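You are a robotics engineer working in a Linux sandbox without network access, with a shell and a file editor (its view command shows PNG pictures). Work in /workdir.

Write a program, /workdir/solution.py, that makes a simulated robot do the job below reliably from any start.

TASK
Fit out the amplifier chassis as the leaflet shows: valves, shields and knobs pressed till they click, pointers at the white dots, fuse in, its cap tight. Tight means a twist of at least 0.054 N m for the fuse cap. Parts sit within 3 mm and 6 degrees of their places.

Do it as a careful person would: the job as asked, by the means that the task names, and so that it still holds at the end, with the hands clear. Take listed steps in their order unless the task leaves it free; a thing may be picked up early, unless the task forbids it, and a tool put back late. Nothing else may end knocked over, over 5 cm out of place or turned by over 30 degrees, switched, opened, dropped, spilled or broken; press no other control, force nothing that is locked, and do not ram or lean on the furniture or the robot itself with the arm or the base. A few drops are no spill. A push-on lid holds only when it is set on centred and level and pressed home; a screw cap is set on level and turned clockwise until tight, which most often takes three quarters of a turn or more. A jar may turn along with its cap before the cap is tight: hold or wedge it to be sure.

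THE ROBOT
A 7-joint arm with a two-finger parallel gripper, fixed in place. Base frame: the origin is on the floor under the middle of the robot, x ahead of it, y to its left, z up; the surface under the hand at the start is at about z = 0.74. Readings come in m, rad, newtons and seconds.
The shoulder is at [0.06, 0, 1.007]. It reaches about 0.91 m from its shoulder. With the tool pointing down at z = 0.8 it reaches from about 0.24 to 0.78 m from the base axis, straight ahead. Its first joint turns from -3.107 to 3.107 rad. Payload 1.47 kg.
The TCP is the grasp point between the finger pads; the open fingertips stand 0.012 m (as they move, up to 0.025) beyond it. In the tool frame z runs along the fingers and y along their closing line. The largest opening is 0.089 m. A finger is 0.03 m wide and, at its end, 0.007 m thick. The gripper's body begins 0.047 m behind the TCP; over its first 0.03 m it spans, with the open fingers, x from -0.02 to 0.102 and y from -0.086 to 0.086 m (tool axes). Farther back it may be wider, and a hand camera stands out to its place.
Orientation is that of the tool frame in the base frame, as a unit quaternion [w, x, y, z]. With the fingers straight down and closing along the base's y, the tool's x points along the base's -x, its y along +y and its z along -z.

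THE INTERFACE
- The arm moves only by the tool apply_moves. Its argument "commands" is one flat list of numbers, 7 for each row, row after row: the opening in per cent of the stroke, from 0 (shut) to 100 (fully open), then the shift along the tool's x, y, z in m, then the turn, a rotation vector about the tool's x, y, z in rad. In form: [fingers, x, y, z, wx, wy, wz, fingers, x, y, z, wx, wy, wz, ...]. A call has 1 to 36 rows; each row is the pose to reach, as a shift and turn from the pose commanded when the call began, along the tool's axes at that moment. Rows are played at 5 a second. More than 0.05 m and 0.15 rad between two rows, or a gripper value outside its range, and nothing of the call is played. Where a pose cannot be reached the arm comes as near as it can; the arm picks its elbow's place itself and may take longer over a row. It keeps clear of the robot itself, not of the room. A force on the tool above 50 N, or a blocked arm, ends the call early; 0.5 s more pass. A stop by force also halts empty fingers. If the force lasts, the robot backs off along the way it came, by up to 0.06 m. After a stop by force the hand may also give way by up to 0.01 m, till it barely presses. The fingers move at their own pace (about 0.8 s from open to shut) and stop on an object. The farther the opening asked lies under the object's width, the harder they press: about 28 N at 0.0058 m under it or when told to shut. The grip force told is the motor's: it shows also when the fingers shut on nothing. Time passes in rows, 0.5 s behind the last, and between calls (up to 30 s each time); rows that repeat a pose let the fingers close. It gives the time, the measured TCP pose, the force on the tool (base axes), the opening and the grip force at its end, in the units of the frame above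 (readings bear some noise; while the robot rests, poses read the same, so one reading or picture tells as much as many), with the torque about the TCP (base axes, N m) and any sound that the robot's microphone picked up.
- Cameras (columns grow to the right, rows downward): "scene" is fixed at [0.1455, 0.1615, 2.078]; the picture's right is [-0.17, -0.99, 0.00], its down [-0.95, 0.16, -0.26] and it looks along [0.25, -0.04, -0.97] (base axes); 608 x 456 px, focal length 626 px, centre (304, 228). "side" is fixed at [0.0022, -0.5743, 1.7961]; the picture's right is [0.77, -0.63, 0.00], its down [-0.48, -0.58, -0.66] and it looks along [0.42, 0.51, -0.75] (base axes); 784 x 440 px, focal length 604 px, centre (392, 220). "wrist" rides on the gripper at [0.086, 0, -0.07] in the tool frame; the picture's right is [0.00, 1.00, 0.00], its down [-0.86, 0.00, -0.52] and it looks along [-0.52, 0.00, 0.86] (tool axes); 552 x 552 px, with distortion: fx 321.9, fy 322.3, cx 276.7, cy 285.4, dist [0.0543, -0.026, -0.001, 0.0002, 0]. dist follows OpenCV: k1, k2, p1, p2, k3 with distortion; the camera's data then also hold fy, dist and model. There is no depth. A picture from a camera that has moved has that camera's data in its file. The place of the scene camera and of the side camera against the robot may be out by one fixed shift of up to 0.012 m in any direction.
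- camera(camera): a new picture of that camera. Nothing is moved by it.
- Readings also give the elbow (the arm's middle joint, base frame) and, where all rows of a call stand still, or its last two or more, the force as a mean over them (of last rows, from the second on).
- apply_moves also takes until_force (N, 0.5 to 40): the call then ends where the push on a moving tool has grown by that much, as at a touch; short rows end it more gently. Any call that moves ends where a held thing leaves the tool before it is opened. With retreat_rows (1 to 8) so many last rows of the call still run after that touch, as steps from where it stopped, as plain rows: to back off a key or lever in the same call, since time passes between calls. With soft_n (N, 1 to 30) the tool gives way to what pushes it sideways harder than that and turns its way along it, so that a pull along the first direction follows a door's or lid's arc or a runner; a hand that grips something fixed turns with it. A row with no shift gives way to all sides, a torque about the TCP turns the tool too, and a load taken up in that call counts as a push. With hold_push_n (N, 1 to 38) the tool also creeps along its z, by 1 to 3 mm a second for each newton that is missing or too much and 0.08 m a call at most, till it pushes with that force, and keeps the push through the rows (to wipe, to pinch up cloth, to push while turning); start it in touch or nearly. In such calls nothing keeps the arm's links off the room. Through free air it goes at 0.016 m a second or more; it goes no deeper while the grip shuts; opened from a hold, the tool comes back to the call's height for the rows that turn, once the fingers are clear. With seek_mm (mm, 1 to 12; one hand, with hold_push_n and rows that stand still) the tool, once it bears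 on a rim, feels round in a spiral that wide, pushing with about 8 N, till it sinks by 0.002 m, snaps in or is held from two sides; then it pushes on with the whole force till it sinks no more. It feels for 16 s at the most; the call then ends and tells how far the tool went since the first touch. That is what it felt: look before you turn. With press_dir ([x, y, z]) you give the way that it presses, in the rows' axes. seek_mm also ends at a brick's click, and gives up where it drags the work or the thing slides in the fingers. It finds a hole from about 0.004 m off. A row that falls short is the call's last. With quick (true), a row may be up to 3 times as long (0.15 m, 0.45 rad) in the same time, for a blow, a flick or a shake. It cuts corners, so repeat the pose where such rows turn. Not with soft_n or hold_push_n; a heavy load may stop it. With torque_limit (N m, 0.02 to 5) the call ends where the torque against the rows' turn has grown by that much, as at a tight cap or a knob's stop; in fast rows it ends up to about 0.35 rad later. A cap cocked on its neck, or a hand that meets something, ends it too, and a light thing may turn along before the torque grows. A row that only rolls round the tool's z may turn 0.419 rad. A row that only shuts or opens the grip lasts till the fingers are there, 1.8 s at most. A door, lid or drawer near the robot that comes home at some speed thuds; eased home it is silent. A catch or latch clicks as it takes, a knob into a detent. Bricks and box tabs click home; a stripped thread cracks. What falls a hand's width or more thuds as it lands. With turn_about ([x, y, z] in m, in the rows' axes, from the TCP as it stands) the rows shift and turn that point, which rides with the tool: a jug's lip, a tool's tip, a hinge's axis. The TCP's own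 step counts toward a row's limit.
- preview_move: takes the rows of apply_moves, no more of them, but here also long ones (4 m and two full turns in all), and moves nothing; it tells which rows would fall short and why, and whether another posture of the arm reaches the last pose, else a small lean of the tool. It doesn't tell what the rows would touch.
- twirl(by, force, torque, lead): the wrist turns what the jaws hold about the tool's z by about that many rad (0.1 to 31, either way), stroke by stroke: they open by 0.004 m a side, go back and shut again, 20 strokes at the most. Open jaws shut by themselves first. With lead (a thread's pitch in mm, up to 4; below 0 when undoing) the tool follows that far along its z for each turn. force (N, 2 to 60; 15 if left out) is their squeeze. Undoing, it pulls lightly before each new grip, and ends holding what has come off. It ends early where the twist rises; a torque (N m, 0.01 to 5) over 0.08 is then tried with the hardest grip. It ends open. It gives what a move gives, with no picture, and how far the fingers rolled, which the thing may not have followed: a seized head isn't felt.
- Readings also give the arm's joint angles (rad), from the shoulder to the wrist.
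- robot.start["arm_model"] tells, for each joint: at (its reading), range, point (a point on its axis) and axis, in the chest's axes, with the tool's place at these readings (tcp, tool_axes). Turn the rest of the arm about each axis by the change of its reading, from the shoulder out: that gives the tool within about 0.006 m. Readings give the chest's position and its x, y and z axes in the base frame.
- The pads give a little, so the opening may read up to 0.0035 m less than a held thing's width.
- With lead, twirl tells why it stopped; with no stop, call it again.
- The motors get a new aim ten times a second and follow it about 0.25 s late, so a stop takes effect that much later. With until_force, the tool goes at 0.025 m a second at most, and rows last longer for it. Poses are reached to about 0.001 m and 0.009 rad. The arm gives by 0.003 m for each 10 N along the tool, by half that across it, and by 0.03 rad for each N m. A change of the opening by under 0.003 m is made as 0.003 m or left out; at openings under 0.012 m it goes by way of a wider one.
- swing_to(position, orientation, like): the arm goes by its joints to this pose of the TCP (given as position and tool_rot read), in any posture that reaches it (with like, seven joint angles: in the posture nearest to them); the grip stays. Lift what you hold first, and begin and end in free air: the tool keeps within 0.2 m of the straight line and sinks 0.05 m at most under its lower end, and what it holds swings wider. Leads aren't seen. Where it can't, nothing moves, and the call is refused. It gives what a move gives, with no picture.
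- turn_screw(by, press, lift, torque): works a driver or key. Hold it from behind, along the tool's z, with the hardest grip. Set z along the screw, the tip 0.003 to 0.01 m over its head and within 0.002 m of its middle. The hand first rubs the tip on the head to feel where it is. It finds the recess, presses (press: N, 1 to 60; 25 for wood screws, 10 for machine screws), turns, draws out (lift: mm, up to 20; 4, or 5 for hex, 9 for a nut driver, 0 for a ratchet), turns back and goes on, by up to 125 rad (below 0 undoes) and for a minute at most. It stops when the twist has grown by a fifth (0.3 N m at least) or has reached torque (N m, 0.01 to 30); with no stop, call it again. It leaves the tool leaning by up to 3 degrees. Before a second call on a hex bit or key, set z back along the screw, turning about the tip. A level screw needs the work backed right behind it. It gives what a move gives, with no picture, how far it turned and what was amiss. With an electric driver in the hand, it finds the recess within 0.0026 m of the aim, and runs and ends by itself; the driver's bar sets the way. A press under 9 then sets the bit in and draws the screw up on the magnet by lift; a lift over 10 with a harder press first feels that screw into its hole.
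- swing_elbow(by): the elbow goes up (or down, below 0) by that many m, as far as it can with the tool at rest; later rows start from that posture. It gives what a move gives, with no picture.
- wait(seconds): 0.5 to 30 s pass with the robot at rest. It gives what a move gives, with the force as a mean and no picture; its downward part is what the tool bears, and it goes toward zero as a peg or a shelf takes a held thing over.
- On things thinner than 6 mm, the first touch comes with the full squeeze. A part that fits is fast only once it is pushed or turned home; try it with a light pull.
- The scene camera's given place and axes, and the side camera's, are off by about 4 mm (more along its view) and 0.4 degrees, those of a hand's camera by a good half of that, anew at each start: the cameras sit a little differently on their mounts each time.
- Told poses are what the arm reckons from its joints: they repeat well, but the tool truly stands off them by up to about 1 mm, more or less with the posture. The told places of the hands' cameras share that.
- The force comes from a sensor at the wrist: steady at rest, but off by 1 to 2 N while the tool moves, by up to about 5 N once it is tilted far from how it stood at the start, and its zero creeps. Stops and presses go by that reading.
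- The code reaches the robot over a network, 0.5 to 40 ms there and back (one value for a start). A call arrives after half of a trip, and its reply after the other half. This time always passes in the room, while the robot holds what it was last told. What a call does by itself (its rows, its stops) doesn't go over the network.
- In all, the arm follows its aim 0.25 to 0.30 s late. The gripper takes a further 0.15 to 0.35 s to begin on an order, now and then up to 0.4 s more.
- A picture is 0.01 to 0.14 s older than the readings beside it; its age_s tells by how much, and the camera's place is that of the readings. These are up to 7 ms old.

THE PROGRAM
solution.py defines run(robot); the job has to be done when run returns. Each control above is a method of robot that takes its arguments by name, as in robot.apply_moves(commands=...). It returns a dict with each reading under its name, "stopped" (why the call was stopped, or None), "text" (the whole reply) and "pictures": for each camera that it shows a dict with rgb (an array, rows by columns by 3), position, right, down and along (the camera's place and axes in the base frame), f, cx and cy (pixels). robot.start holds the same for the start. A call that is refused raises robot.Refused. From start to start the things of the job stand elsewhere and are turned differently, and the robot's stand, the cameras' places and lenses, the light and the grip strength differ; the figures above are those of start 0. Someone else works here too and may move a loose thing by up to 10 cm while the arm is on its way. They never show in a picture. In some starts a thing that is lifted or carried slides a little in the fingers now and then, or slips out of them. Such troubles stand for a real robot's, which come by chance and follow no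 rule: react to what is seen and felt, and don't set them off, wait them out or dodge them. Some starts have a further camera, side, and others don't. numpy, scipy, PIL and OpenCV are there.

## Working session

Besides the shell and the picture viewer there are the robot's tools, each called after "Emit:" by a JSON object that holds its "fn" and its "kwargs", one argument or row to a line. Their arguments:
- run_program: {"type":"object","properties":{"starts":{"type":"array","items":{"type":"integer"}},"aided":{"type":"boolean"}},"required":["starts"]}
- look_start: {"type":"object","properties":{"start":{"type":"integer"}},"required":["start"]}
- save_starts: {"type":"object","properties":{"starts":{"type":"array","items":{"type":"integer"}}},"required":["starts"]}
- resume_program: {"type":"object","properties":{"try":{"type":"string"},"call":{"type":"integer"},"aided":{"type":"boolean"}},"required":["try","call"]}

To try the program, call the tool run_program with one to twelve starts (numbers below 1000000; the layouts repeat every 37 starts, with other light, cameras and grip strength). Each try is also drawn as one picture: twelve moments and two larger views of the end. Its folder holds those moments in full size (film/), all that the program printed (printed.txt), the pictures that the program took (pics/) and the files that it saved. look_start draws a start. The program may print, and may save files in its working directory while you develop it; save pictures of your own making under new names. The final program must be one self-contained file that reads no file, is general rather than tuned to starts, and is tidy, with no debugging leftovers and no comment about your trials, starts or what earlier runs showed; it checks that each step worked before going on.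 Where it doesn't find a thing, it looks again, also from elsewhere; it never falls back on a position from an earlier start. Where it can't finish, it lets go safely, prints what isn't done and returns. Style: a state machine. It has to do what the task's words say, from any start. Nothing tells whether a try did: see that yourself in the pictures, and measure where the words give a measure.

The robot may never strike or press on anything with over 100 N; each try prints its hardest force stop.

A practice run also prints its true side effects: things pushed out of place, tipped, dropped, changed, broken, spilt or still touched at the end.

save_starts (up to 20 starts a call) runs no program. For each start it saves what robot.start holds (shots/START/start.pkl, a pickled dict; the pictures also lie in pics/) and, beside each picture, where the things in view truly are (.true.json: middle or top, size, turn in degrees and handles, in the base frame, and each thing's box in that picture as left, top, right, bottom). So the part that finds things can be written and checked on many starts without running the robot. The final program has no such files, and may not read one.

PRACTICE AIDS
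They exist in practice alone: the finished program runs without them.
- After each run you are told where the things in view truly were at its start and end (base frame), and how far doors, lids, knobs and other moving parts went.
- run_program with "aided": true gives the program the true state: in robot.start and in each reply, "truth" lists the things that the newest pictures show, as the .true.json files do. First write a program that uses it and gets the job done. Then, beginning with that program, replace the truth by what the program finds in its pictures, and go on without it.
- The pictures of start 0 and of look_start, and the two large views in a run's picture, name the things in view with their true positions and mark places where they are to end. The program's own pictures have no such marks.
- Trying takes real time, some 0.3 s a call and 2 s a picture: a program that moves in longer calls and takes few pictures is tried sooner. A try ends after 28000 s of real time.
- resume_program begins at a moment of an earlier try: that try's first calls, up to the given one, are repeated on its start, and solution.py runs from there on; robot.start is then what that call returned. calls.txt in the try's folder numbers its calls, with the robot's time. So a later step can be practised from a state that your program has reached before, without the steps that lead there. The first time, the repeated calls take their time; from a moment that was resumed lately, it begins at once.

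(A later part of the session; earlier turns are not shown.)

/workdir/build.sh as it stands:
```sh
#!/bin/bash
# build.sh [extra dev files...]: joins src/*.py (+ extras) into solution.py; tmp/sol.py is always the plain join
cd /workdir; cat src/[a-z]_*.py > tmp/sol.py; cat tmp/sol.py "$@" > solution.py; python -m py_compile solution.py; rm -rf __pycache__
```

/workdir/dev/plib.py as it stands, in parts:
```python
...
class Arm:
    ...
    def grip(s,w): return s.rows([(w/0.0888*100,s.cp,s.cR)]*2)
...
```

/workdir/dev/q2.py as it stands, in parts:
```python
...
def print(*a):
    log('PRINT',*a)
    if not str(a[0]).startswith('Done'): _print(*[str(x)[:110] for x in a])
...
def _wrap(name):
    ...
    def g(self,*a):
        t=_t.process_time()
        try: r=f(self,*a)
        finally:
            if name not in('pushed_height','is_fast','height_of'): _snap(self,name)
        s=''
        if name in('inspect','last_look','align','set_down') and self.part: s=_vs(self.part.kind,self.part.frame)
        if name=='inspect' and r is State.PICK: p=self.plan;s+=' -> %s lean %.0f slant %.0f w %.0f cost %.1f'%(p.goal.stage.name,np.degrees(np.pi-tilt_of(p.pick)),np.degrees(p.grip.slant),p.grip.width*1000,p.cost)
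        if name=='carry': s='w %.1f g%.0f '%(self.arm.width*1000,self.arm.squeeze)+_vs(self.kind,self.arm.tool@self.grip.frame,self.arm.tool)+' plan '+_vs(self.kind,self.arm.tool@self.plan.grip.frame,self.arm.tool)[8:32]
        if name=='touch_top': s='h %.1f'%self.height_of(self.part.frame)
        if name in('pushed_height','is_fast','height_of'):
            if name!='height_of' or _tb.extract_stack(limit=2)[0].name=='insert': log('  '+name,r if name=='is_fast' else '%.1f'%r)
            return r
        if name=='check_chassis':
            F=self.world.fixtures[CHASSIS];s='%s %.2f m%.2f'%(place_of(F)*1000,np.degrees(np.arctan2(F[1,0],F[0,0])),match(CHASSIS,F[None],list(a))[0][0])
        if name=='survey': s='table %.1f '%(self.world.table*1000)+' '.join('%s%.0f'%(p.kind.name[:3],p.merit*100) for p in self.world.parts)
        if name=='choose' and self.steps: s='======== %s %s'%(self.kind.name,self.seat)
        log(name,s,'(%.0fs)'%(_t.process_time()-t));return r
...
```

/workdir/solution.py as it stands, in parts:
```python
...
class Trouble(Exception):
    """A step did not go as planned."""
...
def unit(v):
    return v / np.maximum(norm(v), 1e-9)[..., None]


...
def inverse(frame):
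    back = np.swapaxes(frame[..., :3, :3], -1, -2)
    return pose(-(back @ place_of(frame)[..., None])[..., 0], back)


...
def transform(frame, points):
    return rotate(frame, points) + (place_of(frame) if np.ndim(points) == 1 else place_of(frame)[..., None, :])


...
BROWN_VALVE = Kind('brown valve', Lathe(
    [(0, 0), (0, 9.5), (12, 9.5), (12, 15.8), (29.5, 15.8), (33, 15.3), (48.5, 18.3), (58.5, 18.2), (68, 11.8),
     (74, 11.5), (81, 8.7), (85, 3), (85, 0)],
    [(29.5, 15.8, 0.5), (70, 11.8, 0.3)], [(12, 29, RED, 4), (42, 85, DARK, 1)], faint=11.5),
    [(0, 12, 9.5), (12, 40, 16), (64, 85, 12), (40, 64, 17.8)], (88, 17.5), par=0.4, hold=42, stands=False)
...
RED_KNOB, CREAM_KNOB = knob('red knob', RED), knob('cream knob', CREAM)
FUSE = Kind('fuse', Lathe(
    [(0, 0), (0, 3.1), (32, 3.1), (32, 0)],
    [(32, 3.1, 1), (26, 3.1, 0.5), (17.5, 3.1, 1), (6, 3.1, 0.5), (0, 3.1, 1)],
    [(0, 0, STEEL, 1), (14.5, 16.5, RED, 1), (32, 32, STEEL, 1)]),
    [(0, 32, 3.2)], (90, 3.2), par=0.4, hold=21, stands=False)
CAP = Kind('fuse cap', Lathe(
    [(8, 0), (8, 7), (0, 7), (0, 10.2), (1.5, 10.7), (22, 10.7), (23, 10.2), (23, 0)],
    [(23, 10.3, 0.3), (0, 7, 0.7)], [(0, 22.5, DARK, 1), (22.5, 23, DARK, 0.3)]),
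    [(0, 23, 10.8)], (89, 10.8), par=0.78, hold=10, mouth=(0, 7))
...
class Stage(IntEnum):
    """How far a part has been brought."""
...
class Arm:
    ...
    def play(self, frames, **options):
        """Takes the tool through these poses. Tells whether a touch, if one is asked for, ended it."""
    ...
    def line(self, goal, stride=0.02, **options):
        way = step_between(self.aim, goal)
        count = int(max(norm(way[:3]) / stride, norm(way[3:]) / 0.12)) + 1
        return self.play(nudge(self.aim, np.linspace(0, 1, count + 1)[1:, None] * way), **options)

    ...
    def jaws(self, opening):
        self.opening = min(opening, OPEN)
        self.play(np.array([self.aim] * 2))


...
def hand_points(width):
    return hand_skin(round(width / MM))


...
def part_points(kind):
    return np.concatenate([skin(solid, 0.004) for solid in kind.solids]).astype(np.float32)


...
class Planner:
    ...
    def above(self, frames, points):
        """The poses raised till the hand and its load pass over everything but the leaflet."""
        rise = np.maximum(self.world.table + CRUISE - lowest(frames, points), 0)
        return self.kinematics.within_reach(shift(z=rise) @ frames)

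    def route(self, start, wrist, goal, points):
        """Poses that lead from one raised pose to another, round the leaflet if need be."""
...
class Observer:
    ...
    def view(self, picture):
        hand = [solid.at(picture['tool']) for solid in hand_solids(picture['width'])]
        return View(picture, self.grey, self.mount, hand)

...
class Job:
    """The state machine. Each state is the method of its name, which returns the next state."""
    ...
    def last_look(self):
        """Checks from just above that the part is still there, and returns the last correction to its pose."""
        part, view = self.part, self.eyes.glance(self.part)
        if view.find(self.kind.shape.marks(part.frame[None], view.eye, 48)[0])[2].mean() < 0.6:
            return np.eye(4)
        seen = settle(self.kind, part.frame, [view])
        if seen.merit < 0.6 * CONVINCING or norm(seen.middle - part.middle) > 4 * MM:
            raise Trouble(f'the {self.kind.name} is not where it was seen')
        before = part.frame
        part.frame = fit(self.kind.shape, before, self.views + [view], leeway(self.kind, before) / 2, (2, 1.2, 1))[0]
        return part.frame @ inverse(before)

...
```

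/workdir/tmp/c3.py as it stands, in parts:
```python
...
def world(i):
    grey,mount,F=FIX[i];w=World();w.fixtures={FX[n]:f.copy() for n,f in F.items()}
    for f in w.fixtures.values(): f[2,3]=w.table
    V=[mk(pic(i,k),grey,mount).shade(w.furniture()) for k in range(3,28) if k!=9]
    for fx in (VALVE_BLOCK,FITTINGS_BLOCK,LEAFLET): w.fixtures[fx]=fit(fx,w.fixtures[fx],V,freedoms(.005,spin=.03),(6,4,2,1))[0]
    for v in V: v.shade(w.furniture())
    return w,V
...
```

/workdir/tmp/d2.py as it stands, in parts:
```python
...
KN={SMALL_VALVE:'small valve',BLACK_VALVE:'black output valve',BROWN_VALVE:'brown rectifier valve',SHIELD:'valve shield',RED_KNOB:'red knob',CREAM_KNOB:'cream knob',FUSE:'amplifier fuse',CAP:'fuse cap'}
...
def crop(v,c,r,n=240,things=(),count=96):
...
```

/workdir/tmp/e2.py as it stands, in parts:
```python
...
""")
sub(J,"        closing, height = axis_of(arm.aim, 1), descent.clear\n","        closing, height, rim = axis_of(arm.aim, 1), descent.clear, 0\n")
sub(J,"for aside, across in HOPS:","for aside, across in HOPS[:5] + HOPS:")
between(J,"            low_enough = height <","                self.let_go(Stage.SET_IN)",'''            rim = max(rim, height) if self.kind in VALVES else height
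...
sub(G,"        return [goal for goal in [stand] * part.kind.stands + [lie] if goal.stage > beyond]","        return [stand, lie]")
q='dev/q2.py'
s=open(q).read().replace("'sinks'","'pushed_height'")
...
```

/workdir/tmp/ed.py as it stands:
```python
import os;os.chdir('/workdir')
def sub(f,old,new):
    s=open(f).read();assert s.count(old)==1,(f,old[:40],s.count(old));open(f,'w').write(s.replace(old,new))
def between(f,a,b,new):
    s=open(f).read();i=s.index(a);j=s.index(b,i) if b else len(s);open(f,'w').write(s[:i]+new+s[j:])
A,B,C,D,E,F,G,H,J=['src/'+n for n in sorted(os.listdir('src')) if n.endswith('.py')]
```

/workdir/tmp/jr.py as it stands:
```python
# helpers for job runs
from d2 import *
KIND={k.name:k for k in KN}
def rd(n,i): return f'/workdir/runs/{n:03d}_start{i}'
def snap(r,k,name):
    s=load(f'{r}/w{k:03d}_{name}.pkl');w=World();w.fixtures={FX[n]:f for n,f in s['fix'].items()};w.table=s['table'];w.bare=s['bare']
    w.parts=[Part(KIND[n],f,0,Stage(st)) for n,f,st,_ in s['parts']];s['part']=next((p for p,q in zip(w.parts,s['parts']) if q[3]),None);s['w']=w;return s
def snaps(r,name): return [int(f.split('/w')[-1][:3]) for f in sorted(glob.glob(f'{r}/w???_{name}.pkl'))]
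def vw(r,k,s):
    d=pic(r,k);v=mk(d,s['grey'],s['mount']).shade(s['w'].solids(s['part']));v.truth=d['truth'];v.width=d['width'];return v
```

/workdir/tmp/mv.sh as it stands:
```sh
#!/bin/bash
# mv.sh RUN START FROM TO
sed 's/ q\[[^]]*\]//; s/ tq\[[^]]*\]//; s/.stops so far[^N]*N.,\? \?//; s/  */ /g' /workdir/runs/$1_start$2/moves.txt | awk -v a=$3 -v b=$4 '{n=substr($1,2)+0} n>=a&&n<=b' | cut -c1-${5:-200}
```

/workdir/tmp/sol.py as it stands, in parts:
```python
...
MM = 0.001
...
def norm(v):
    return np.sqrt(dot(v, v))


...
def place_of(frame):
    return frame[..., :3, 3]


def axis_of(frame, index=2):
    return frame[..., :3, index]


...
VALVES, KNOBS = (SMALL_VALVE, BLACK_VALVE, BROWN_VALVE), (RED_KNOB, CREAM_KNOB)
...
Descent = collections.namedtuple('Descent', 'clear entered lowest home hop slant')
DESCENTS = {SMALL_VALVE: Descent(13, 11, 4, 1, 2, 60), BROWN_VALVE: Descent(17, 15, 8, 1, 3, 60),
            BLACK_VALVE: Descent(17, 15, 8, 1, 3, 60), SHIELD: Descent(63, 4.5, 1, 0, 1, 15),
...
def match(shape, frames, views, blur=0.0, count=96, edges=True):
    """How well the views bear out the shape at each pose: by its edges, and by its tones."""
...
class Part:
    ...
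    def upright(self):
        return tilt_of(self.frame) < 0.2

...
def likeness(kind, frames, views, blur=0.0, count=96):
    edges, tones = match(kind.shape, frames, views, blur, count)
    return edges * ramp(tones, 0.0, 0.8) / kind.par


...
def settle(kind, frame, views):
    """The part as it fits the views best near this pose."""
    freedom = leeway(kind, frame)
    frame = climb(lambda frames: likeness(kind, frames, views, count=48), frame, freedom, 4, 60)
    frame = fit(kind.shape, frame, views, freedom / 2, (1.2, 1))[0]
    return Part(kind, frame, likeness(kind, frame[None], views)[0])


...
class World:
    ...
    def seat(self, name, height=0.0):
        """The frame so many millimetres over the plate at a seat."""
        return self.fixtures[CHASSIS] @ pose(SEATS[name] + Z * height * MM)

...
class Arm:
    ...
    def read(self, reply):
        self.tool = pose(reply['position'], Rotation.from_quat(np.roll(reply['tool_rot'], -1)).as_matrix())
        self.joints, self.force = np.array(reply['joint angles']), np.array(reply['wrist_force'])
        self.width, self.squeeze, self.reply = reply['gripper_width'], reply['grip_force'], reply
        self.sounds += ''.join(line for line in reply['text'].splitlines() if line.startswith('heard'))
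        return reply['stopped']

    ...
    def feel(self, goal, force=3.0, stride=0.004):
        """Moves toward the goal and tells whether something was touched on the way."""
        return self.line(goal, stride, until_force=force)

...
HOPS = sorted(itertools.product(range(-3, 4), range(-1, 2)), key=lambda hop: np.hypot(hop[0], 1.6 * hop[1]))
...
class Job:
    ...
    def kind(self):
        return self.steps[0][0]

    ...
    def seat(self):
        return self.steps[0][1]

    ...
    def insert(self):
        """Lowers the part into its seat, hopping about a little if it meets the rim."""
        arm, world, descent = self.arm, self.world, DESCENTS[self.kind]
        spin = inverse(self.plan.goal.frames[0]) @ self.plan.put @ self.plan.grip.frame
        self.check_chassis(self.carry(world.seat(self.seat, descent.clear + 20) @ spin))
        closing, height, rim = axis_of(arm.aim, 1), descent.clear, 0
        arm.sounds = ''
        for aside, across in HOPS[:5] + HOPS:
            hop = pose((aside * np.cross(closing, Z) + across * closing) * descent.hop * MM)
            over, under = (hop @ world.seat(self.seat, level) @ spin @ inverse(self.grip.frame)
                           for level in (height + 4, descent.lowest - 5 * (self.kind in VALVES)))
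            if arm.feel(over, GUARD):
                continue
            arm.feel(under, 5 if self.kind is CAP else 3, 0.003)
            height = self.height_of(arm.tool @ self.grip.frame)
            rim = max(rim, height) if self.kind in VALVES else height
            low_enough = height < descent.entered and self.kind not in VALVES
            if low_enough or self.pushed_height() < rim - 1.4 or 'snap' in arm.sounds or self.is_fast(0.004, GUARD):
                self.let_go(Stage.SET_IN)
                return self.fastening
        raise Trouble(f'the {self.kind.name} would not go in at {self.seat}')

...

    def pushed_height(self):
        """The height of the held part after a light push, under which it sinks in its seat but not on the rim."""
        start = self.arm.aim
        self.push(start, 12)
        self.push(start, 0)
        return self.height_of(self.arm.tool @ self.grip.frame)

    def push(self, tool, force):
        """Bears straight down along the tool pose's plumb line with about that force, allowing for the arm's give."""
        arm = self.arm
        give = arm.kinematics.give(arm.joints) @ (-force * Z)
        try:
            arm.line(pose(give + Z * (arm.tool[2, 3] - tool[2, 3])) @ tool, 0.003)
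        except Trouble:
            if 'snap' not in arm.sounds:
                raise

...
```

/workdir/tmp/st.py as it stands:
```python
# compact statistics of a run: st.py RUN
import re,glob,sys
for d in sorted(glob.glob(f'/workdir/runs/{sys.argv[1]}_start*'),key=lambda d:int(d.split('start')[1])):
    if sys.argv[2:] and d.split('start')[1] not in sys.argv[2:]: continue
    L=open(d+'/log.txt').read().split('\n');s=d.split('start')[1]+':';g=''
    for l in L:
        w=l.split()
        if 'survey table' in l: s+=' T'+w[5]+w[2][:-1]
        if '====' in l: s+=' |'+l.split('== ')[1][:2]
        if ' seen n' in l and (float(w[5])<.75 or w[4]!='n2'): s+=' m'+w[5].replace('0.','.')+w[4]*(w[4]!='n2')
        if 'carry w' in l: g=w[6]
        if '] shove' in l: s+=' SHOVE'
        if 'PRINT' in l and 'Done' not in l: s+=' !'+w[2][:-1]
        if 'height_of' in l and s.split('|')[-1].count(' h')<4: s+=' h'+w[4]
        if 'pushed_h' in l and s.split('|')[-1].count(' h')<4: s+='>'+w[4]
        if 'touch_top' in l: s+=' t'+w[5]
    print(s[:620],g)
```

```bash
cd /workdir/tmp; cat > e7.py <<'E'
from ed import *
sub(J,"        closing, height, rim = axis_of(arm.aim, 1), descent.clear, 0\n","        closing, height = axis_of(arm.aim, 1), descent.clear\n")
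sub(J,"for aside, across in HOPS[:5] + HOPS:","for aside, across in HOPS:")
sub(J,"""            arm.feel(under, 5 if""","""            unloaded = arm.force
            arm.feel(under, 5 if""")
sub(J,"            rim = max(rim, height) if self.kind in VALVES else height\n","")
sub(J,"self.pushed_height() < rim - 1.4 or 'snap' in arm.sounds or","self.sinks(unloaded) or")
between(J,"    def pushed_height(self):","    def push(self",'''    def sinks(self, unloaded):
        """Whether the held part sinks under a light push, as it does in its seat but not on the rim.

        A valve is then pushed on, giving way to the side, till its socket holds it upright.
        """
        arm = self.arm
        tool, touched = arm.aim.copy(), arm.tool[2, 3]
        for force in (12, 14, 16, 16) if self.kind in VALVES else (12,):
            self.push(tool, force)
            tool[:2, 3] = (place_of(arm.tool) + 0.3 * MM * (arm.force - unloaded))[:2]
            sunk = touched - arm.tool[2, 3] > 0.8 * MM
            if not sunk or 'snap' in arm.sounds:
                break
        self.push(tool, 0)
        return sunk or 'snap' in arm.sounds

''')
sub(B,"SMALL_VALVE: Descent(13, 11, 4, 1, 2, 60)","SMALL_VALVE: Descent(13, 11, 2, 1, 2.5, 60)")
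q='dev/q2.py'
s=open(q).read().replace("'pushed_height'","'sinks'").replace("r if name=='is_fast' else '%.1f'%r","r if name=='is_fast' else '%.1f'%r if name=='height_of' else '%.1f%s'%((self.arm.tool@self.grip.frame-self.world.seat(self.seat))[2,3]*1000,'S' if 'snap' in self.arm.sounds else '')")
open(q,'w').write(s)
sub('tmp/st.py',"'pushed_h'","'  sinks'")
E
python e7.py; cd ..; grep -B4 -A1 'PRINT [^D]' runs/016_start68/log.txt runs/016_start16/log.txt runs/016_start38/log.txt -h | grep -v -e furn -e is_fast -e '] pick' -e recover -e '^--' | cut -c1-135; grep -h -B3 'PRINT pick' runs/016_start5/log.txt | cut -c1-135; grep -h '] align' runs/016_start16/log.txt
```

```text
[186 c99 p33]   settle n1 1.04 moved [0.75 0.01 0.  ]
[186 c99 p33] last_look true-est [-0.2 -0.4  0.8] tilt 90/90 yaw -147.0/-147.2 (0s)
[202 c108 p33] PRINT set_down: stopped in row 1: the held thing left the tool; the commanded pose is now the measured one
[458 c232 p62]   settle n1 0.89 moved [ 0.78 -0.95  0.  ]
[458 c232 p62] last_look true-est [ 0.6 -0.2  0.8] tilt 90/90 yaw -73.0/16.0 (0s)
[470 c238 p62] PRINT set_down: stopped in row 11: the held thing left the tool; the commanded pose is now the measured one
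[689 c351 p85]   settle n1 0.94 moved [ 0.84 -2.24  0.  ]
[689 c351 p85] last_look true-est [ 0.8 -0.3  0.4] tilt 90/90 yaw -173.0/96.8 (0s)
[698 c356 p85] PRINT set_down: stopped in row 5: the held thing left the tool; the commanded pose is now the measured one
[838 c428 p97] PRINT Done: the shield at V1.
[838 c428 p97] press  (0s)
[838 c428 p97] choose ======== shield V2 (0s)
[850 c435 p99] PRINT The shield is not where it was; looking for it.
[850 c435 p99] inspect true-est [ -8.4 -20.    0.4] tilt 90/90 yaw 35.0/-52.1 (1s)
[517 c291 p52]   seen n2 0.95 mouth 0.31
[517 c291 p52] inspect true-est [ 0.9 -0.2 -0.4] tilt 90/90 yaw -137.0/-47.7 -> LAID_OUT lean 10 slant 90 w 62 cost 13.4 (3s)
[527 c294 p53]   settle n1 1.11 moved [3.38 2.65 0.  ]
[527 c294 p53] PRINT pick: the shield is not where it was seen
[603 c327 p60]   settle n1 0.73 moved [-1.54  0.74  0.  ]
[603 c327 p60] last_look true-est [-0.6 -0.4 -0.4] tilt 90/90 yaw -177.0/93.9 (0s)
[612 c332 p60] PRINT set_down: stopped in row 3: the held thing left the tool; the commanded pose is now the measured one
[646 c350 p66]   seen n2 0.83 mouth 0.20
[646 c350 p66] inspect true-est [-0.2 -0.8 -0.4] tilt 90/90 yaw 1.0/91.0 -> STOOD_UP lean 60 slant 30 w 28 cost 5.5 (2s)
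[661 c356 p67]   settle n1 0.75 moved [-4.72  1.03  0.  ]
[661 c356 p67] PRINT pick: the shield is not where it was seen
[372 c195 p48] carry w 57.8 g17 true-est [ 0.4  0.4 -0.5] tilt 90/90 yaw 178.0/-2.2 plan  [ 0.6  0.4 -0.3] tilt 9 (0s)
[378 c199 p48] set_down true-est [-0.3 -0.  14.9] tilt 90/90 yaw 178.0/87.8 (0s)
[386 c205 p50] PRINT The small valve is not where it was; looking for it.
[386 c205 p50] inspect true-est [24.7 -1.   0.9] tilt 90/90 yaw -2.0/87.8 (1s)
[856 c496 p86]   seen n2 1.34 mouth 0.00
[856 c496 p86] inspect true-est [-0.6  0.2  0.2] tilt 101/101 yaw 38.0/-41.6 -> LAID_OUT lean 34 slant 135 w 25 cost 16.9 (4s)
[867 c500 p87]   settle n1 0.26 moved [-0.21  1.06  0.  ]
[867 c500 p87] PRINT pick: the cream knob is not where it was seen
[1209 c681 p109]   seen n2 0.98 mouth 0.00
[1209 c681 p109] inspect true-est [-0.5 -0.3  0.9] tilt 0/0 yaw -123.0/-123.0 -> SET_IN lean 0 slant 0 w 19 cost 1.3 (2s)
[1222 c685 p110]   settle n1 0.00 moved [2.39 0.04 0.  ]
[1222 c685 p110] PRINT pick: the cream knob is not where it was seen
[1372 c734 p160] align true-est [ 0.9 -0.7 -1.1] tilt 0/0 yaw -49.0/-156.3 (0s)
[1388 c749 p161] align  (0s)
[1434 c776 p166] align true-est [-0.5 -0.7 -3.9] tilt 0/0 yaw -48.0/-156.3 (0s)
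[1453 c794 p167] align  (0s)
```

```bash
cd /workdir; tmp/mv.sh 016 68 101 108 | cut -c1-90;  tmp/mv.sh 016 68 235 238 | cut -c1-90; tmp/mv.sh 016 68 354 356 | cut -c1-90; tmp/mv.sh 016 16 330 332 | cut -c1-90; cd tmp; cat > k16.py <<'E'
from jr import *
ims=[]
for i,k in ((16,53),(16,67),(38,87)):
    r=rd(16,i);s=snap(r,k,'last_look');v=vw(r,k,s);p=s['part'];t=min((t for t in v.truth if t['name']==KN[p.kind]),key=lambda t:norm(p.middle-t['centre']))
    print((t['centre']-p.middle)*1000,likeness(p.kind,p.frame[None],[v]),likeness(p.kind,p.frame[None],[v],.0007),match(p.kind.shape,settle(p.kind,p.frame,[v]).frame[None],[v]))
    ims.append(crop(v,p.middle,.05,330,[(p.kind.shape,p.frame)]))
import os;os.remove('a.png')
cv2.imwrite('a.png',np.hstack(ims))
E
python k16.py
```

```text
c101 t189.5 p[ 86.8 568.4 768.8] f[0.2 0. 0.1] w64.7 g0.0 []
c102 t190.9 p[ 86.7 568.5 769. ] f[0.1 0.1 0.1] w57.7 g22.0 []
c103 t192.6 p[ 87. 568.4 799. ] f[0.1 0. 0. ] w57.7 g22.0 []
c104 t194.2 p[ 86.5 567.5 930.7] f[ 0.1 -0.3 -0.2] w57.7 g21.9 []
c105 t197.5 p[443.4 362. 932. ] f[ 0. -0.1 -0.1] w56.8 g16.7 []
c106 t200.1 p[549.4 62.1 932.3] f[ 0. -0.5 0.1] w56.8 g16.5 []
c107 t201.7 p[549.8 62. 932.6] f[ 0.3 0. -0.1] w56.8 g16.5 []
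c108 t202.6 p[549.4 61.7 918. ] f[ 0.1 -0.4 0.3] w49.6 g0.1 ['heard: thud', 'stopped in ro
c235 t463.4 p[ 64.8 559.9 769.6] f[ 0.2 -1. 2.4] w57.7 g21.3 []
c236 t465.2 p[ 65.1 559.8 798.4] f[ 0. -0.2 0.1] w57.7 g22.0 []
c237 t467.3 p[ 64.5 559.9 931.4] f[0.1 0.1 0. ] w56.0 g16.7 []
c238 t470.2 p[425.6 383.9 933. ] f[0.3 0. 0.3] w48.7 g0.1 ['heard: thud', 'stopped in row 
c354 t695.1 p[561.6 85.6 771.8] f[ 0.1 -0.1 0.3] w27.5 g19.1 []
c355 t696.9 p[562.3 85.9 801.6] f[0. 0. 0.] w27.5 g18.9 []
c356 t698.5 p[561.7 85.7 934.1] f[ 0. -0.2 0.2] w20.3 g0.0 ['heard: thud', 'stopped in row
c330 t609.5 p[642.1 43.3 775.6] f[ 0. 0.4 -0.3] w28.1 g27.0 []
c331 t611.2 p[641.8 43.1 804.7] f[ 0. 0.3 -0.4] w28.1 g27.1 []
c332 t612.4 p[641.6 43.7 881.3] f[-0.3 0.6 -0.4] w21.3 g0.0 ['stopped in row 3: the held t
[ 0.95 -0.16 -0.44] [1.02] [0.85] (array([0.61]), array([0.93], dtype=float32))
[-0.25 -0.82 -0.44] [0.73] [0.58] (array([0.41]), array([0.88], dtype=float32))
[-0.58  0.24  0.21] [0.24] [0.19] (array([0.52]), array([0.25], dtype=float32))
```

View /workdir/tmp/a.png

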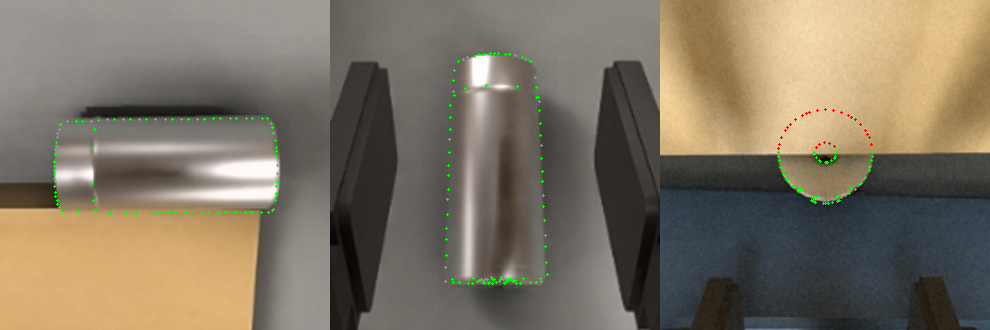

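```bash
cd /workdir/tmp; cat > e8.py <<'E'
from ed import *
sub(J,"[2].mean() < 0.6:","[2].mean() < 0.8:")
sub(J,"norm(seen.middle - part.middle) > 4 * MM:","norm(np.cross(seen.middle - part.middle, unit(part.middle - view.eye))) > 4 * MM:")
E
python e8.py; cd ..; cat > dev/q3.py <<'E'

# ---- dev: forced drops
_DROP={BROWN_VALVE:1,RED_KNOB:1,FUSE:1,CAP:1}
_rng=np.random.default_rng()
_carry=Job.carry
def _carry2(self,frame):
    if _DROP.get(self.kind) and self.plan.goal.stage is Stage.SET_IN:
        _DROP[self.kind]-=1;arm=self.arm
        pts=np.concatenate([hand_points(arm.width),transform(self.grip.frame,part_points(self.kind))])
        up=self.planner.above(arm.aim,pts);arm.line(up,.03)
        path=self.planner.route(up,arm.joints[6],self.planner.above(frame@inverse(self.grip.frame),pts),pts)
        arm.play(path[:_rng.integers(1,len(path)+1)])
        o=arm.opening;arm.jaws(arm.width+.02);arm.jaws(o)
        raise Trouble('FORCED DROP '+self.kind.name)
    return _carry(self,frame)
Job.carry=_carry2
E
./build.sh dev/hook.py dev/q2.py dev/q3.py; python -c "import ast;ast.parse(open('solution.py').read())"; rm -f runs/01[23]_start*/pics/*; df -h . | tail -1
```

```text
/dev/vda        252G  4.5G   77G   6% /
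```

Emit:
{"fn": "run_program", "kwargs": {
  "starts": [41,45,10,12,15,18],
  "aided": true
}}

```text
start 41: the program ran to its end; ended at 1603 s after 901 calls; force stops 0; side effects: none; picture: runs/017_start41/film.png
truly, at the start (base frame, m): amplifier chassis middle [0.434, 0.446, 0.796], turned 151.0 degrees; amplifier fuse middle [0.54, 0.207, 0.761], turned -47.0 degrees; small valve middle [0.261, 0.628, 0.784], turned -44.0 degrees; small valve middle [0.165, 0.629, 0.784], turned -44.0 degrees; small valve middle [0.171, 0.534, 0.784], turned -44.0 degrees; valve shield middle [0.596, 0.356, 0.754], turned 129.0 degrees; valve shield middle [0.681, 0.242, 0.787], turned -47.0 degrees; black output valve middle [0.21, 0.676, 0.795], turned -44.0 degrees; black output valve middle [0.066, 0.554, 0.755], turned -143.0 degrees; brown rectifier valve middle [0.216, 0.581, 0.792], turned -44.0 degrees; red knob middle [0.633, 0.198, 0.766], turned 3.0 degrees; cream knob middle [0.585, 0.249, 0.766], turned -117.0 degrees; fuse cap middle [0.588, 0.156, 0.767], turned -47.0 degrees; valve block middle [0.19, 0.605, 0.751], turned -44.0 degrees
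truly, at the end (base frame, m): amplifier chassis middle [0.434, 0.446, 0.796], turned 151.0 degrees; amplifier fuse middle [0.355, 0.562, 0.801], turned -170.0 degrees; small valve middle [0.438, 0.451, 0.826], turned 121.0 degrees; small valve middle [0.49, 0.421, 0.825], turned 111.0 degrees; small valve middle [0.544, 0.392, 0.825], turned 121.0 degrees; valve shield middle [0.49, 0.421, 0.827], turned 166.0 degrees; valve shield middle [0.544, 0.392, 0.827], turned 152.0 degrees; black output valve middle [0.38, 0.478, 0.842], turned 110.0 degrees; black output valve middle [0.325, 0.507, 0.843], turned 146.0 degrees; brown rectifier valve middle [0.404, 0.393, 0.839], turned 17.0 degrees; red knob middle [0.572, 0.442, 0.807], turned 149.0 degrees; cream knob middle [0.518, 0.472, 0.807], turned 152.0 degrees; fuse cap middle [0.355, 0.563, 0.812], turned 152.0 degrees; amplifier leaflet middle [0.61, 0.637, 0.873], turned -47.0 degrees; fittings block middle [0.609, 0.224, 0.748], turned -47.0 degrees; valve block middle [0.19, 0.605, 0.751], turned -44.0 degrees
pick: the shield is not where it was seen
insert: FORCED DROP brown valve
insert: FORCED DROP red knob
insert: FORCED DROP fuse
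insert: FORCED DROP fuse cap
The fuse cap is not where it was; looking for it.
The fuse cap is not where it was; looking for it.
The fuse cap is not where it was; looking for it.
The fuse cap is not where it was; looking for it.
The fuse cap is not where it was; looking for it.
The fuse cap is not where it was; looking for it.
The fuse cap is not where it was; looking for it.
The fuse cap is not where it was; looking for it.
The fuse cap is not where it was; looking for it.
The fuse cap is not where it was; looking for it.
Not done: the fuse cap at FUSE.
steps left 1 t 1603.2

start 45: the program ran to its end; ended at 1296 s after 713 calls; force stops 3, the hardest at 50 N; side effects: none; picture: runs/017_start45/film.png
truly, at the start (base frame, m): amplifier chassis middle [0.426, 0.438, 0.796], turned -43.0 degrees; amplifier fuse middle [0.566, 0.21, 0.761], turned -42.0 degrees; small valve middle [0.337, 0.69, 0.75], turned 44.0 degrees; small valve middle [0.192, 0.678, 0.784], turned -46.0 degrees; small valve middle [0.193, 0.583, 0.784], turned -46.0 degrees; valve shield middle [0.613, 0.314, 0.77], turned 138.0 degrees; valve shield middle [0.703, 0.259, 0.787], turned -42.0 degrees; black output valve middle [0.239, 0.723, 0.795], turned -46.0 degrees; black output valve middle [0.111, 0.573, 0.756], turned -135.0 degrees; brown rectifier valve middle [0.24, 0.628, 0.792], turned -46.0 degrees; red knob middle [0.659, 0.21, 0.766], turned 8.0 degrees; cream knob middle [0.607, 0.256, 0.766], turned -112.0 degrees; fuse cap middle [0.618, 0.164, 0.767], turned -42.0 degrees
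truly, at the end (base frame, m): amplifier chassis middle [0.426, 0.438, 0.796], turned -43.0 degrees; amplifier fuse middle [0.566, 0.21, 0.761], turned -42.0 degrees; small valve middle [0.422, 0.433, 0.826], turned -104.0 degrees; small valve middle [0.377, 0.475, 0.825], turned 97.0 degrees; small valve middle [0.333, 0.517, 0.825], turned 107.0 degrees; valve shield middle [0.377, 0.475, 0.827], turned 56.0 degrees; valve shield middle [0.333, 0.517, 0.827], turned 106.0 degrees; black output valve middle [0.47, 0.393, 0.842], turned 47.0 degrees; black output valve middle [0.516, 0.349, 0.842], turned -33.0 degrees; brown rectifier valve middle [0.467, 0.481, 0.839], turned -70.0 degrees; red knob middle [0.502, 0.397, 0.805], turned 27.0 degrees; cream knob middle [0.607, 0.256, 0.766], turned -112.0 degrees; fuse cap middle [0.618, 0.164, 0.767], turned -42.0 degrees; valve block middle [0.216, 0.653, 0.751], turned -46.0 degrees; fittings block middle [0.633, 0.233, 0.748], turned -42.0 degrees; amplifier leaflet middle [0.699, 0.565, 0.873], turned -62.0 degrees
insert: FORCED DROP brown valve
insert: FORCED DROP red knob
shove: no way to get at the red knob
shove: no way to get at the red knob
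shove: no way to get at the red knob
shove: no way to get at the red knob
shove: no way to get at the red knob
shove: no way to get at the red knob
shove: no way to get at the red knob
shove: no way to get at the red knob
shove: no way to get at the red knob
shove: no way to get at the red knob
Not done: the red knob at VOLUME.
Not done: the cream knob at TONE.
Not done: the fuse at FUSE.
Not done: the fuse cap at FUSE.
steps left 4 t 1295.9

start 10: the program ran to its end; ended at 2979 s after 1616 calls; force stops 0; side effects: none; picture: runs/017_start10/film.png
truly, at the start (base frame, m): amplifier chassis middle [0.431, 0.477, 0.796], turned -40.0 degrees; amplifier fuse middle [0.539, 0.257, 0.761], turned -49.0 degrees; small valve middle [0.263, 0.693, 0.784], turned -40.0 degrees; small valve middle [0.168, 0.688, 0.784], turned -40.0 degrees; small valve middle [0.213, 0.535, 0.75], turned -35.0 degrees; valve shield middle [0.634, 0.341, 0.787], turned -49.0 degrees; valve shield middle [0.68, 0.288, 0.787], turned -49.0 degrees; black output valve middle [0.21, 0.738, 0.795], turned -40.0 degrees; black output valve middle [0.126, 0.638, 0.795], turned -40.0 degrees; brown rectifier valve middle [0.221, 0.643, 0.792], turned -40.0 degrees; red knob middle [0.632, 0.245, 0.766], turned 1.0 degrees; cream knob middle [0.585, 0.298, 0.766], turned -119.0 degrees; fuse cap middle [0.509, 0.211, 0.751], turned 125.0 degrees; fittings block middle [0.608, 0.271, 0.748], turned -49.0 degrees
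truly, at the end (base frame, m): amplifier chassis middle [0.431, 0.477, 0.796], turned -40.0 degrees; amplifier fuse middle [0.512, 0.293, 0.743], turned -73.0 degrees; small valve middle [0.381, 0.511, 0.825], turned 40.0 degrees; small valve middle [0.334, 0.55, 0.825], turned -89.0 degrees; small valve middle [0.428, 0.472, 0.825], turned -165.0 degrees; valve shield middle [0.334, 0.55, 0.827], turned 81.0 degrees; valve shield middle [0.381, 0.511, 0.827], turned 111.0 degrees; black output valve middle [0.527, 0.394, 0.842], turned 50.0 degrees; black output valve middle [0.478, 0.435, 0.842], turned -40.0 degrees; brown rectifier valve middle [0.47, 0.523, 0.839], turned -84.0 degrees; red knob middle [0.297, 0.506, 0.807], turned -41.0 degrees; cream knob middle [0.344, 0.467, 0.807], turned -41.0 degrees; fuse cap middle [0.509, 0.211, 0.751], turned 125.0 degrees; valve block middle [0.195, 0.666, 0.751], turned -40.0 degrees; fittings block middle [0.608, 0.271, 0.748], turned -49.0 degrees; amplifier leaflet middle [0.533, 0.785, 0.873], turned -43.0 degrees
insert: FORCED DROP brown valve
choose: no brown valve was found
The brown valve is not where it was; looking for it.
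insert: FORCED DROP red knob
insert: FORCED DROP fuse
The fuse is not where it was; looking for it.
The fuse is not where it was; looking for it.
choose: no fuse was found
The fuse is not where it was; looking for it.
The fuse is not where it was; looking for it.
choose: no fuse was found
The fuse is not where it was; looking for it.
The fuse is not where it was; looking for it.
The fuse is not where it was; looking for it.
choose: no fuse was found
Not done: the fuse at FUSE.
Not done: the fuse cap at FUSE.
steps left 2 t 2979.3

start 12: the program ran to its end; ended at 1727 s after 952 calls; force stops 0; side effects: none; picture: runs/017_start12/film.png
truly, at the start (base frame, m): amplifier chassis middle [0.377, 0.322, 0.796], turned -154.0 degrees; amplifier fuse middle [0.504, 0.139, 0.761], turned -42.0 degrees; small valve middle [0.25, 0.637, 0.751], turned 136.0 degrees; small valve middle [0.145, 0.583, 0.784], turned -45.0 degrees; small valve middle [0.21, 0.465, 0.75], turned -38.0 degrees; valve shield middle [0.588, 0.234, 0.787], turned -42.0 degrees; valve shield middle [0.716, 0.228, 0.754], turned 54.0 degrees; black output valve middle [0.191, 0.629, 0.795], turned -45.0 degrees; black output valve middle [0.053, 0.478, 0.755], turned -126.0 degrees; brown rectifier valve middle [0.194, 0.534, 0.792], turned -45.0 degrees; red knob middle [0.597, 0.139, 0.766], turned 8.0 degrees; cream knob middle [0.545, 0.186, 0.766], turned -112.0 degrees; fuse cap middle [0.556, 0.093, 0.767], turned -42.0 degrees; valve block middle [0.169, 0.559, 0.751], turned -45.0 degrees
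truly, at the end (base frame, m): amplifier chassis middle [0.377, 0.322, 0.796], turned -154.0 degrees; amplifier fuse middle [0.25, 0.332, 0.804], turned -41.0 degrees; small valve middle [0.429, 0.354, 0.825], turned 91.0 degrees; small valve middle [0.484, 0.38, 0.826], turned 159.0 degrees; small valve middle [0.374, 0.327, 0.825], turned 29.0 degrees; valve shield middle [0.484, 0.38, 0.827], turned -166.0 degrees; valve shield middle [0.429, 0.354, 0.827], turned 29.0 degrees; black output valve middle [0.319, 0.296, 0.842], turned -154.0 degrees; black output valve middle [0.263, 0.269, 0.842], turned -179.0 degrees; brown rectifier valve middle [0.402, 0.268, 0.84], turned 130.0 degrees; red knob middle [0.459, 0.432, 0.807], turned -150.0 degrees; cream knob middle [0.404, 0.406, 0.807], turned -155.0 degrees; fuse cap middle [0.556, 0.093, 0.767], turned -42.0 degrees; valve block middle [0.169, 0.559, 0.751], turned -45.0 degrees; fittings block middle [0.571, 0.162, 0.748], turned -42.0 degrees; amplifier leaflet middle [0.673, 0.53, 0.873], turned -46.0 degrees
set_down: stopped in row 7: the held thing left the tool; the commanded pose is now the measured one
set_down: stopped in row 2: the held thing left the tool; the commanded pose is now the measured one
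The small valve has slid in the fingers.
set_down: stopped in row 5: the held thing left the tool; the commanded pose is now the measured one
set_down: stopped in row 8: the held thing left the tool; the commanded pose is now the measured one
insert: FORCED DROP brown valve
pick: the red knob is not where it was seen
The red knob is not where it was; looking for it.
insert: FORCED DROP red knob
insert: FORCED DROP fuse
shove: no way to get at the fuse
shove: no way to get at the fuse
pick: the fingers did not get a proper hold of the fuse
pick: the fingers did not get a proper hold of the fuse
pick: the fingers did not get a proper hold of the fuse
shove: no way to get at the fuse
The fuse is not where it was; looking for it.
shove: no way to get at the fuse
shove: no way to get at the fuse
shove: no way to get at the fuse
Not done: the fuse at FUSE.
Not done: the fuse cap at FUSE.
steps left 2 t 1727.4

start 15: the program ran to its end; ended at 1535 s after 902 calls; force stops 0; side effects: none; picture: runs/017_start15/film.png
truly, at the start (base frame, m): amplifier chassis middle [0.398, 0.429, 0.796], turned -140.0 degrees; amplifier fuse middle [0.551, 0.22, 0.761], turned -45.0 degrees; small valve middle [0.357, 0.619, 0.751], turned 38.0 degrees; small valve middle [0.198, 0.672, 0.784], turned -41.0 degrees; small valve middle [0.209, 0.577, 0.784], turned -41.0 degrees; valve shield middle [0.642, 0.309, 0.787], turned -45.0 degrees; valve shield middle [0.691, 0.259, 0.787], turned -45.0 degrees; black output valve middle [0.24, 0.721, 0.795], turned -41.0 degrees; black output valve middle [0.156, 0.622, 0.795], turned -41.0 degrees; brown rectifier valve middle [0.251, 0.626, 0.792], turned -41.0 degrees; red knob middle [0.645, 0.214, 0.766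], turned 5.0 degrees; cream knob middle [0.596, 0.263, 0.766], turned -115.0 degrees; fuse cap middle [0.548, 0.175, 0.767], turned -16.0 degrees; fittings block middle [0.62, 0.238, 0.748], turned -45.0 degrees
truly, at the end (base frame, m): amplifier chassis middle [0.398, 0.429, 0.796], turned -140.0 degrees; small valve middle [0.394, 0.433, 0.825], turned 94.0 degrees; small valve middle [0.441, 0.473, 0.825], turned 170.0 degrees; small valve middle [0.487, 0.512, 0.826], turned -170.0 degrees; valve shield middle [0.487, 0.512, 0.827], turned -164.0 degrees; valve shield middle [0.441, 0.473, 0.827], turned -177.0 degrees; black output valve middle [0.301, 0.349, 0.842], turned -40.0 degrees; black output valve middle [0.349, 0.389, 0.842], turned -140.0 degrees; brown rectifier valve middle [0.436, 0.382, 0.84], turned -11.0 degrees; red knob middle [0.45, 0.556, 0.807], turned -138.0 degrees; cream knob middle [0.403, 0.517, 0.807], turned -140.0 degrees; fuse cap middle [0.548, 0.175, 0.767], turned -16.0 degrees; valve block middle [0.225, 0.649, 0.751], turned -41.0 degrees; fittings block middle [0.62, 0.238, 0.748], turned -45.0 degrees; amplifier leaflet middle [0.725, 0.583, 0.873], turned -49.0 degrees
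insert: FORCED DROP brown valve
insert: FORCED DROP red knob
insert: FORCED DROP fuse
shove: no way to get at the fuse
shove: no way to get at the fuse
The fuse is not where it was; looking for it.
pick: the fingers did not get a proper hold of the fuse
pick: the fingers did not get a proper hold of the fuse
pick: the fingers did not get a proper hold of the fuse
The fuse is not where it was; looking for it.
The fuse is not where it was; looking for it.
The fuse is not where it was; looking for it.
The fuse is not where it was; looking for it.
Not done: the fuse at FUSE.
Not done: the fuse cap at FUSE.
steps left 2 t 1535.0

start 18: the program ran to its end; ended at 1139 s after 584 calls; force stops 0; side effects: none; picture: runs/017_start18/film.png
truly, at the start (base frame, m): amplifier chassis middle [0.377, 0.389, 0.796], turned -131.0 degrees; amplifier fuse middle [0.518, 0.175, 0.761], turned -45.0 degrees; small valve middle [0.32, 0.586, 0.751], turned -134.0 degrees; small valve middle [0.173, 0.642, 0.784], turned -44.0 degrees; small valve middle [0.178, 0.546, 0.784], turned -44.0 degrees; valve shield middle [0.631, 0.343, 0.754], turned 68.0 degrees; valve shield middle [0.658, 0.216, 0.787], turned -45.0 degrees; black output valve middle [0.218, 0.688, 0.795], turned -44.0 degrees; black output valve middle [0.055, 0.61, 0.756], turned 146.0 degrees; brown rectifier valve middle [0.223, 0.593, 0.792], turned -44.0 degrees; red knob middle [0.612, 0.17, 0.766], turned 5.0 degrees; cream knob middle [0.519, 0.27, 0.751], turned -138.0 degrees; fuse cap middle [0.568, 0.126, 0.767], turned -45.0 degrees; fittings block middle [0.587, 0.194, 0.748], turned -45.0 degrees
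truly, at the end (base frame, m): amplifier chassis middle [0.377, 0.389, 0.796], turned -131.0 degrees; amplifier fuse middle [0.518, 0.175, 0.761], turned -45.0 degrees; small valve middle [0.372, 0.393, 0.825], turned 103.0 degrees; small valve middle [0.412, 0.438, 0.826], turned -172.0 degrees; small valve middle [0.452, 0.485, 0.825], turned -161.0 degrees; valve shield middle [0.412, 0.439, 0.827], turned 175.0 degrees; valve shield middle [0.452, 0.485, 0.827], turned -134.0 degrees; black output valve middle [0.218, 0.688, 0.795], turned -44.0 degrees; black output valve middle [0.055, 0.61, 0.756], turned 146.0 degrees; brown rectifier valve middle [0.409, 0.401, 0.812], turned -114.0 degrees; red knob middle [0.612, 0.17, 0.766], turned 5.0 degrees; cream knob middle [0.519, 0.27, 0.751], turned -138.0 degrees; fuse cap middle [0.568, 0.126, 0.767], turned -45.0 degrees; valve block middle [0.198, 0.617, 0.751], turned -44.0 degrees; fittings block middle [0.587, 0.194, 0.748], turned -45.0 degrees; amplifier leaflet middle [0.59, 0.693, 0.873], turned -53.0 degrees
pick: the shield is not where it was seen
insert: FORCED DROP brown valve
Not done: the brown valve at V6.
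Not done: the black valve at V4.
Not done: the black valve at V5.
Not done: the red knob at VOLUME.
Not done: the cream knob at TONE.
Not done: the fuse at FUSE.
Not done: the fuse cap at FUSE.
steps left 7 t 1138.8
```

```bash
cd /workdir; for d in runs/01[3-7]_start*; do awk -v d=${d##*/} '/choose ==/{k=$6" "$7} /slant/{s=$0; sub(/.*-> /,"",s); t=$0; sub(/.*tilt /,"",t); sub(/ .*/,"",t)} /left the tool|slipped out|has slid/{print d,$3,k,t,s,$5,$9}' $d/log.txt; done | cut -c1-110; grep -c '] carry' runs/01[4-7]_start*/log.txt | awk -F: '{s+=$2} END{print s}'; cat runs/01[4-7]_start*/log.txt | grep -o -e '-> [A-Z_]*' | sort | uniq -c; python tmp/st.py 017 | cut -c1-330
```

```text
013_start0 p32] small valve 0/0 SET_IN lean 0 slant 0 w 21 cost 0.2 (3s) The slid
013_start6 p38] small valve 0/0 SET_IN lean 15 slant 15 w 21 cost 0.4 (2s) The slid
013_start6 p52] small valve 90/90 LAID_OUT lean 0 slant 90 w 21 cost 11.7 (3s) recover: 6:
013_start6 p62] small valve 90/90 SET_IN lean 30 slant 60 w 21 cost 5.0 (2s) The slid
014_start21 p38] small valve 90/90 LAID_OUT lean 0 slant 90 w 57 cost 16.5 (3s) The slid
014_start21 p79] red knob 0/0 SET_IN lean 0 slant 0 w 19 cost 1.3 (1s) insert: 12:
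014_start21 p106] cream knob 100/101 STOOD_UP lean 63 slant 38 w 19 cost 12.6 (2s) The slid
014_start21 p109] cream knob 0/0 SET_IN lean 0 slant 0 w 19 cost 1.3 (1s) insert: 12:
014_start21 p133] cream knob 101/101 STOOD_UP lean 63 slant 38 w 19 cost 12.5 (2s) The slid
014_start21 p147] fuse FUSE 0/0 SET_IN lean 0 slant 0 w 6 cost 3.1 (4s) The in
014_start24 p33] small valve 90/90 LAID_OUT lean 0 slant 90 w 57 cost 14.3 (3s) set_down: 5:
014_start24 p57] shield V2 90/90 LAID_OUT lean 10 slant 90 w 62 cost 14.8 (3s) The in
014_start9 p80] red knob 0/0 SET_IN lean 0 slant 0 w 19 cost 1.9 (3s) The slid
014_start9 p90] red knob 0/0 SET_IN lean 0 slant 0 w 19 cost 2.0 (2s) The slid
015_start14 p56] small valve 90/90 SET_IN lean 30 slant 60 w 21 cost 4.8 (2s) The slid
015_start14 p101] shield V2 90/90 STOOD_UP lean 30 slant 60 w 28 cost 6.0 (3s) The in
016_start16 p60] shield V2 90/90 STOOD_UP lean 30 slant 60 w 28 cost 5.9 (3s) set_down: 3:
016_start68 p33] small valve 90/90 LAID_OUT lean 0 slant 90 w 57 cost 15.8 (3s) set_down: 1:
016_start68 p62] small valve 90/90 LAID_OUT lean 10 slant 90 w 57 cost 16.8 (3s) set_down: 11:
016_start68 p85] shield V1 90/90 STOOD_UP lean 45 slant 45 w 28 cost 6.2 (4s) set_down: 5:
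017_start12 p33] small valve 90/90 LAID_OUT lean 0 slant 90 w 57 cost 13.6 (3s) set_down: 7:
017_start12 p40] small valve 90/90 LAID_OUT lean 0 slant 90 w 57 cost 14.7 (3s) set_down: 2:
017_start12 p48] small valve 90/90 SET_IN lean 60 slant 30 w 21 cost 4.5 (2s) The slid
017_start12 p59] shield V2 90/90 STOOD_UP lean 30 slant 60 w 28 cost 5.7 (2s) set_down: 5:
017_start12 p66] shield V2 90/90 STOOD_UP lean 60 slant 30 w 28 cost 5.5 (2s) set_down: 8:
398
     65 -> LAID_OUT
    317 -> SET_IN
     41 -> STOOD_UP
10: T739.8p26 |sm h7.3>0.8S t2.0 |sm h7.7>1.2S t2.0 |sm h8.6>2.2S t2.3 |sh h1.4 t1.8 |sh h1.3 t2.0 |br !p53 !p101 T739.6p135 |br !p137 |br SHOVE |br SHOVE |br h13.8>8.0 t6.5 |bl h11.3>6.1 t6.5 |bl h11.3>6.3 t6.3 |re !p172 |re h4.2 t3.6 |cr h3.9 t3.3 |fu !p201 |fu !p207 |fu !p217 !p269 T739.8p311 |fu !p313 |fu !p342 !p390 T739.7p
12: T740.2p26 |sm h7.2>4.5 t6.2 |sm !p33 |sm !p40 |sm !p48 h7.1>0.9S t1.6 |sm h7.7>1.1S t1.8 |sh h7.3>1.6 t2.5 |sh !p59 |sh !p66 |sh h1.6 t2.7 |br !p81 |br h14.0>8.3 t6.1 |bl h11.7>5.9 t6.2 |bl h11.3>6.6 t6.5 |re !p100 !p102 |re !p109 |re h8.2 t4.0 |cr h11.8>5.8 t3.8 |fu !p129 |fu m.54 !p134 m.53 !p136 T740.3p168 |fu !p171 m.74 
15: T740.2p26 |sm h7.1>3.9 t5.2 |sm h7.1>0.7S t1.3 |sm h7.0>0.4S t1.1 |sh h7.5>1.2 t1.2 |sh h1.5 t1.4 |br !p53 |br h11.0>5.7 t5.6 |bl h11.7>6.6 t6.0 |bl h11.6>6.5 t6.0 |re !p72 |re SHOVE |re h4.1 t2.5 |cr h4.4 t2.4 |fu !p97 |fu !p103 m.55 !p105 T740.3p141 |fu !p143 |fu !p150 !p153 !p156 T740.3p202 |fu !p204 |fu !p216 |fu !p220 |
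18: T739.7p26 |sm h6.3>0.2S t1.8 |sm h6.5>1.5S t3.0 |sm h7.7>1.2S t1.9 |sh h7.2>1.8 t2.2 |sh !p53 h7.5>7.2 h1.4 t2.0 |br !p64 |br SHOVE |br SHOVE |br SHOVE |br SHOVE |br SHOVE |br SHOVE |br SHOVE |br SHOVE |br SHOVE |br SHOVE !p128 !p128 !p128 !p128 !p128 !p128 !p128 g16
41: T739.9p26 |sm h7.5>1.2S t2.6 |sm h6.9>0.7S t2.2 |sm h7.3>1.0S t2.2 |sh h7.9>2.1 t2.2 |sh !p49 h1.9 t2.5 |br !p60 |br h14.8>9.1 t6.7 |bl h11.9>6.3 t6.8 |bl h12.5>13.0 h14.4>14.6 h14.5>14.0 h14.6 t6.5 |re !p83 |re h12.5>4.8 t3.3 |cr h12.0>5.5 t3.8 |fu !p103 |fu h-4.2 t-10.1 |fu !p114 |fu !p130 |fu !p136 |fu !p138 |fu !p140 |fu
45: T739.5p26 |sm h7.0>0.4S t1.9 |sm h7.6>1.0S t2.5 |sm h8.4>4.8 t6.4 |sh h6.6>1.2 t2.1 |sh h6.9>1.2 t2.4 |br !p61 |br h11.8>6.3 t6.7 |bl h11.7>6.7 t7.1 |bl h12.6>7.8 t6.7 |re !p80 |re !p86 !p88 T739.6p120 |re !p122 !p124 !p126 !p128 T739.7p162 |re !p164 !p166 !p168 !p170 !p170 !p170 !p170 !p170 g22
```

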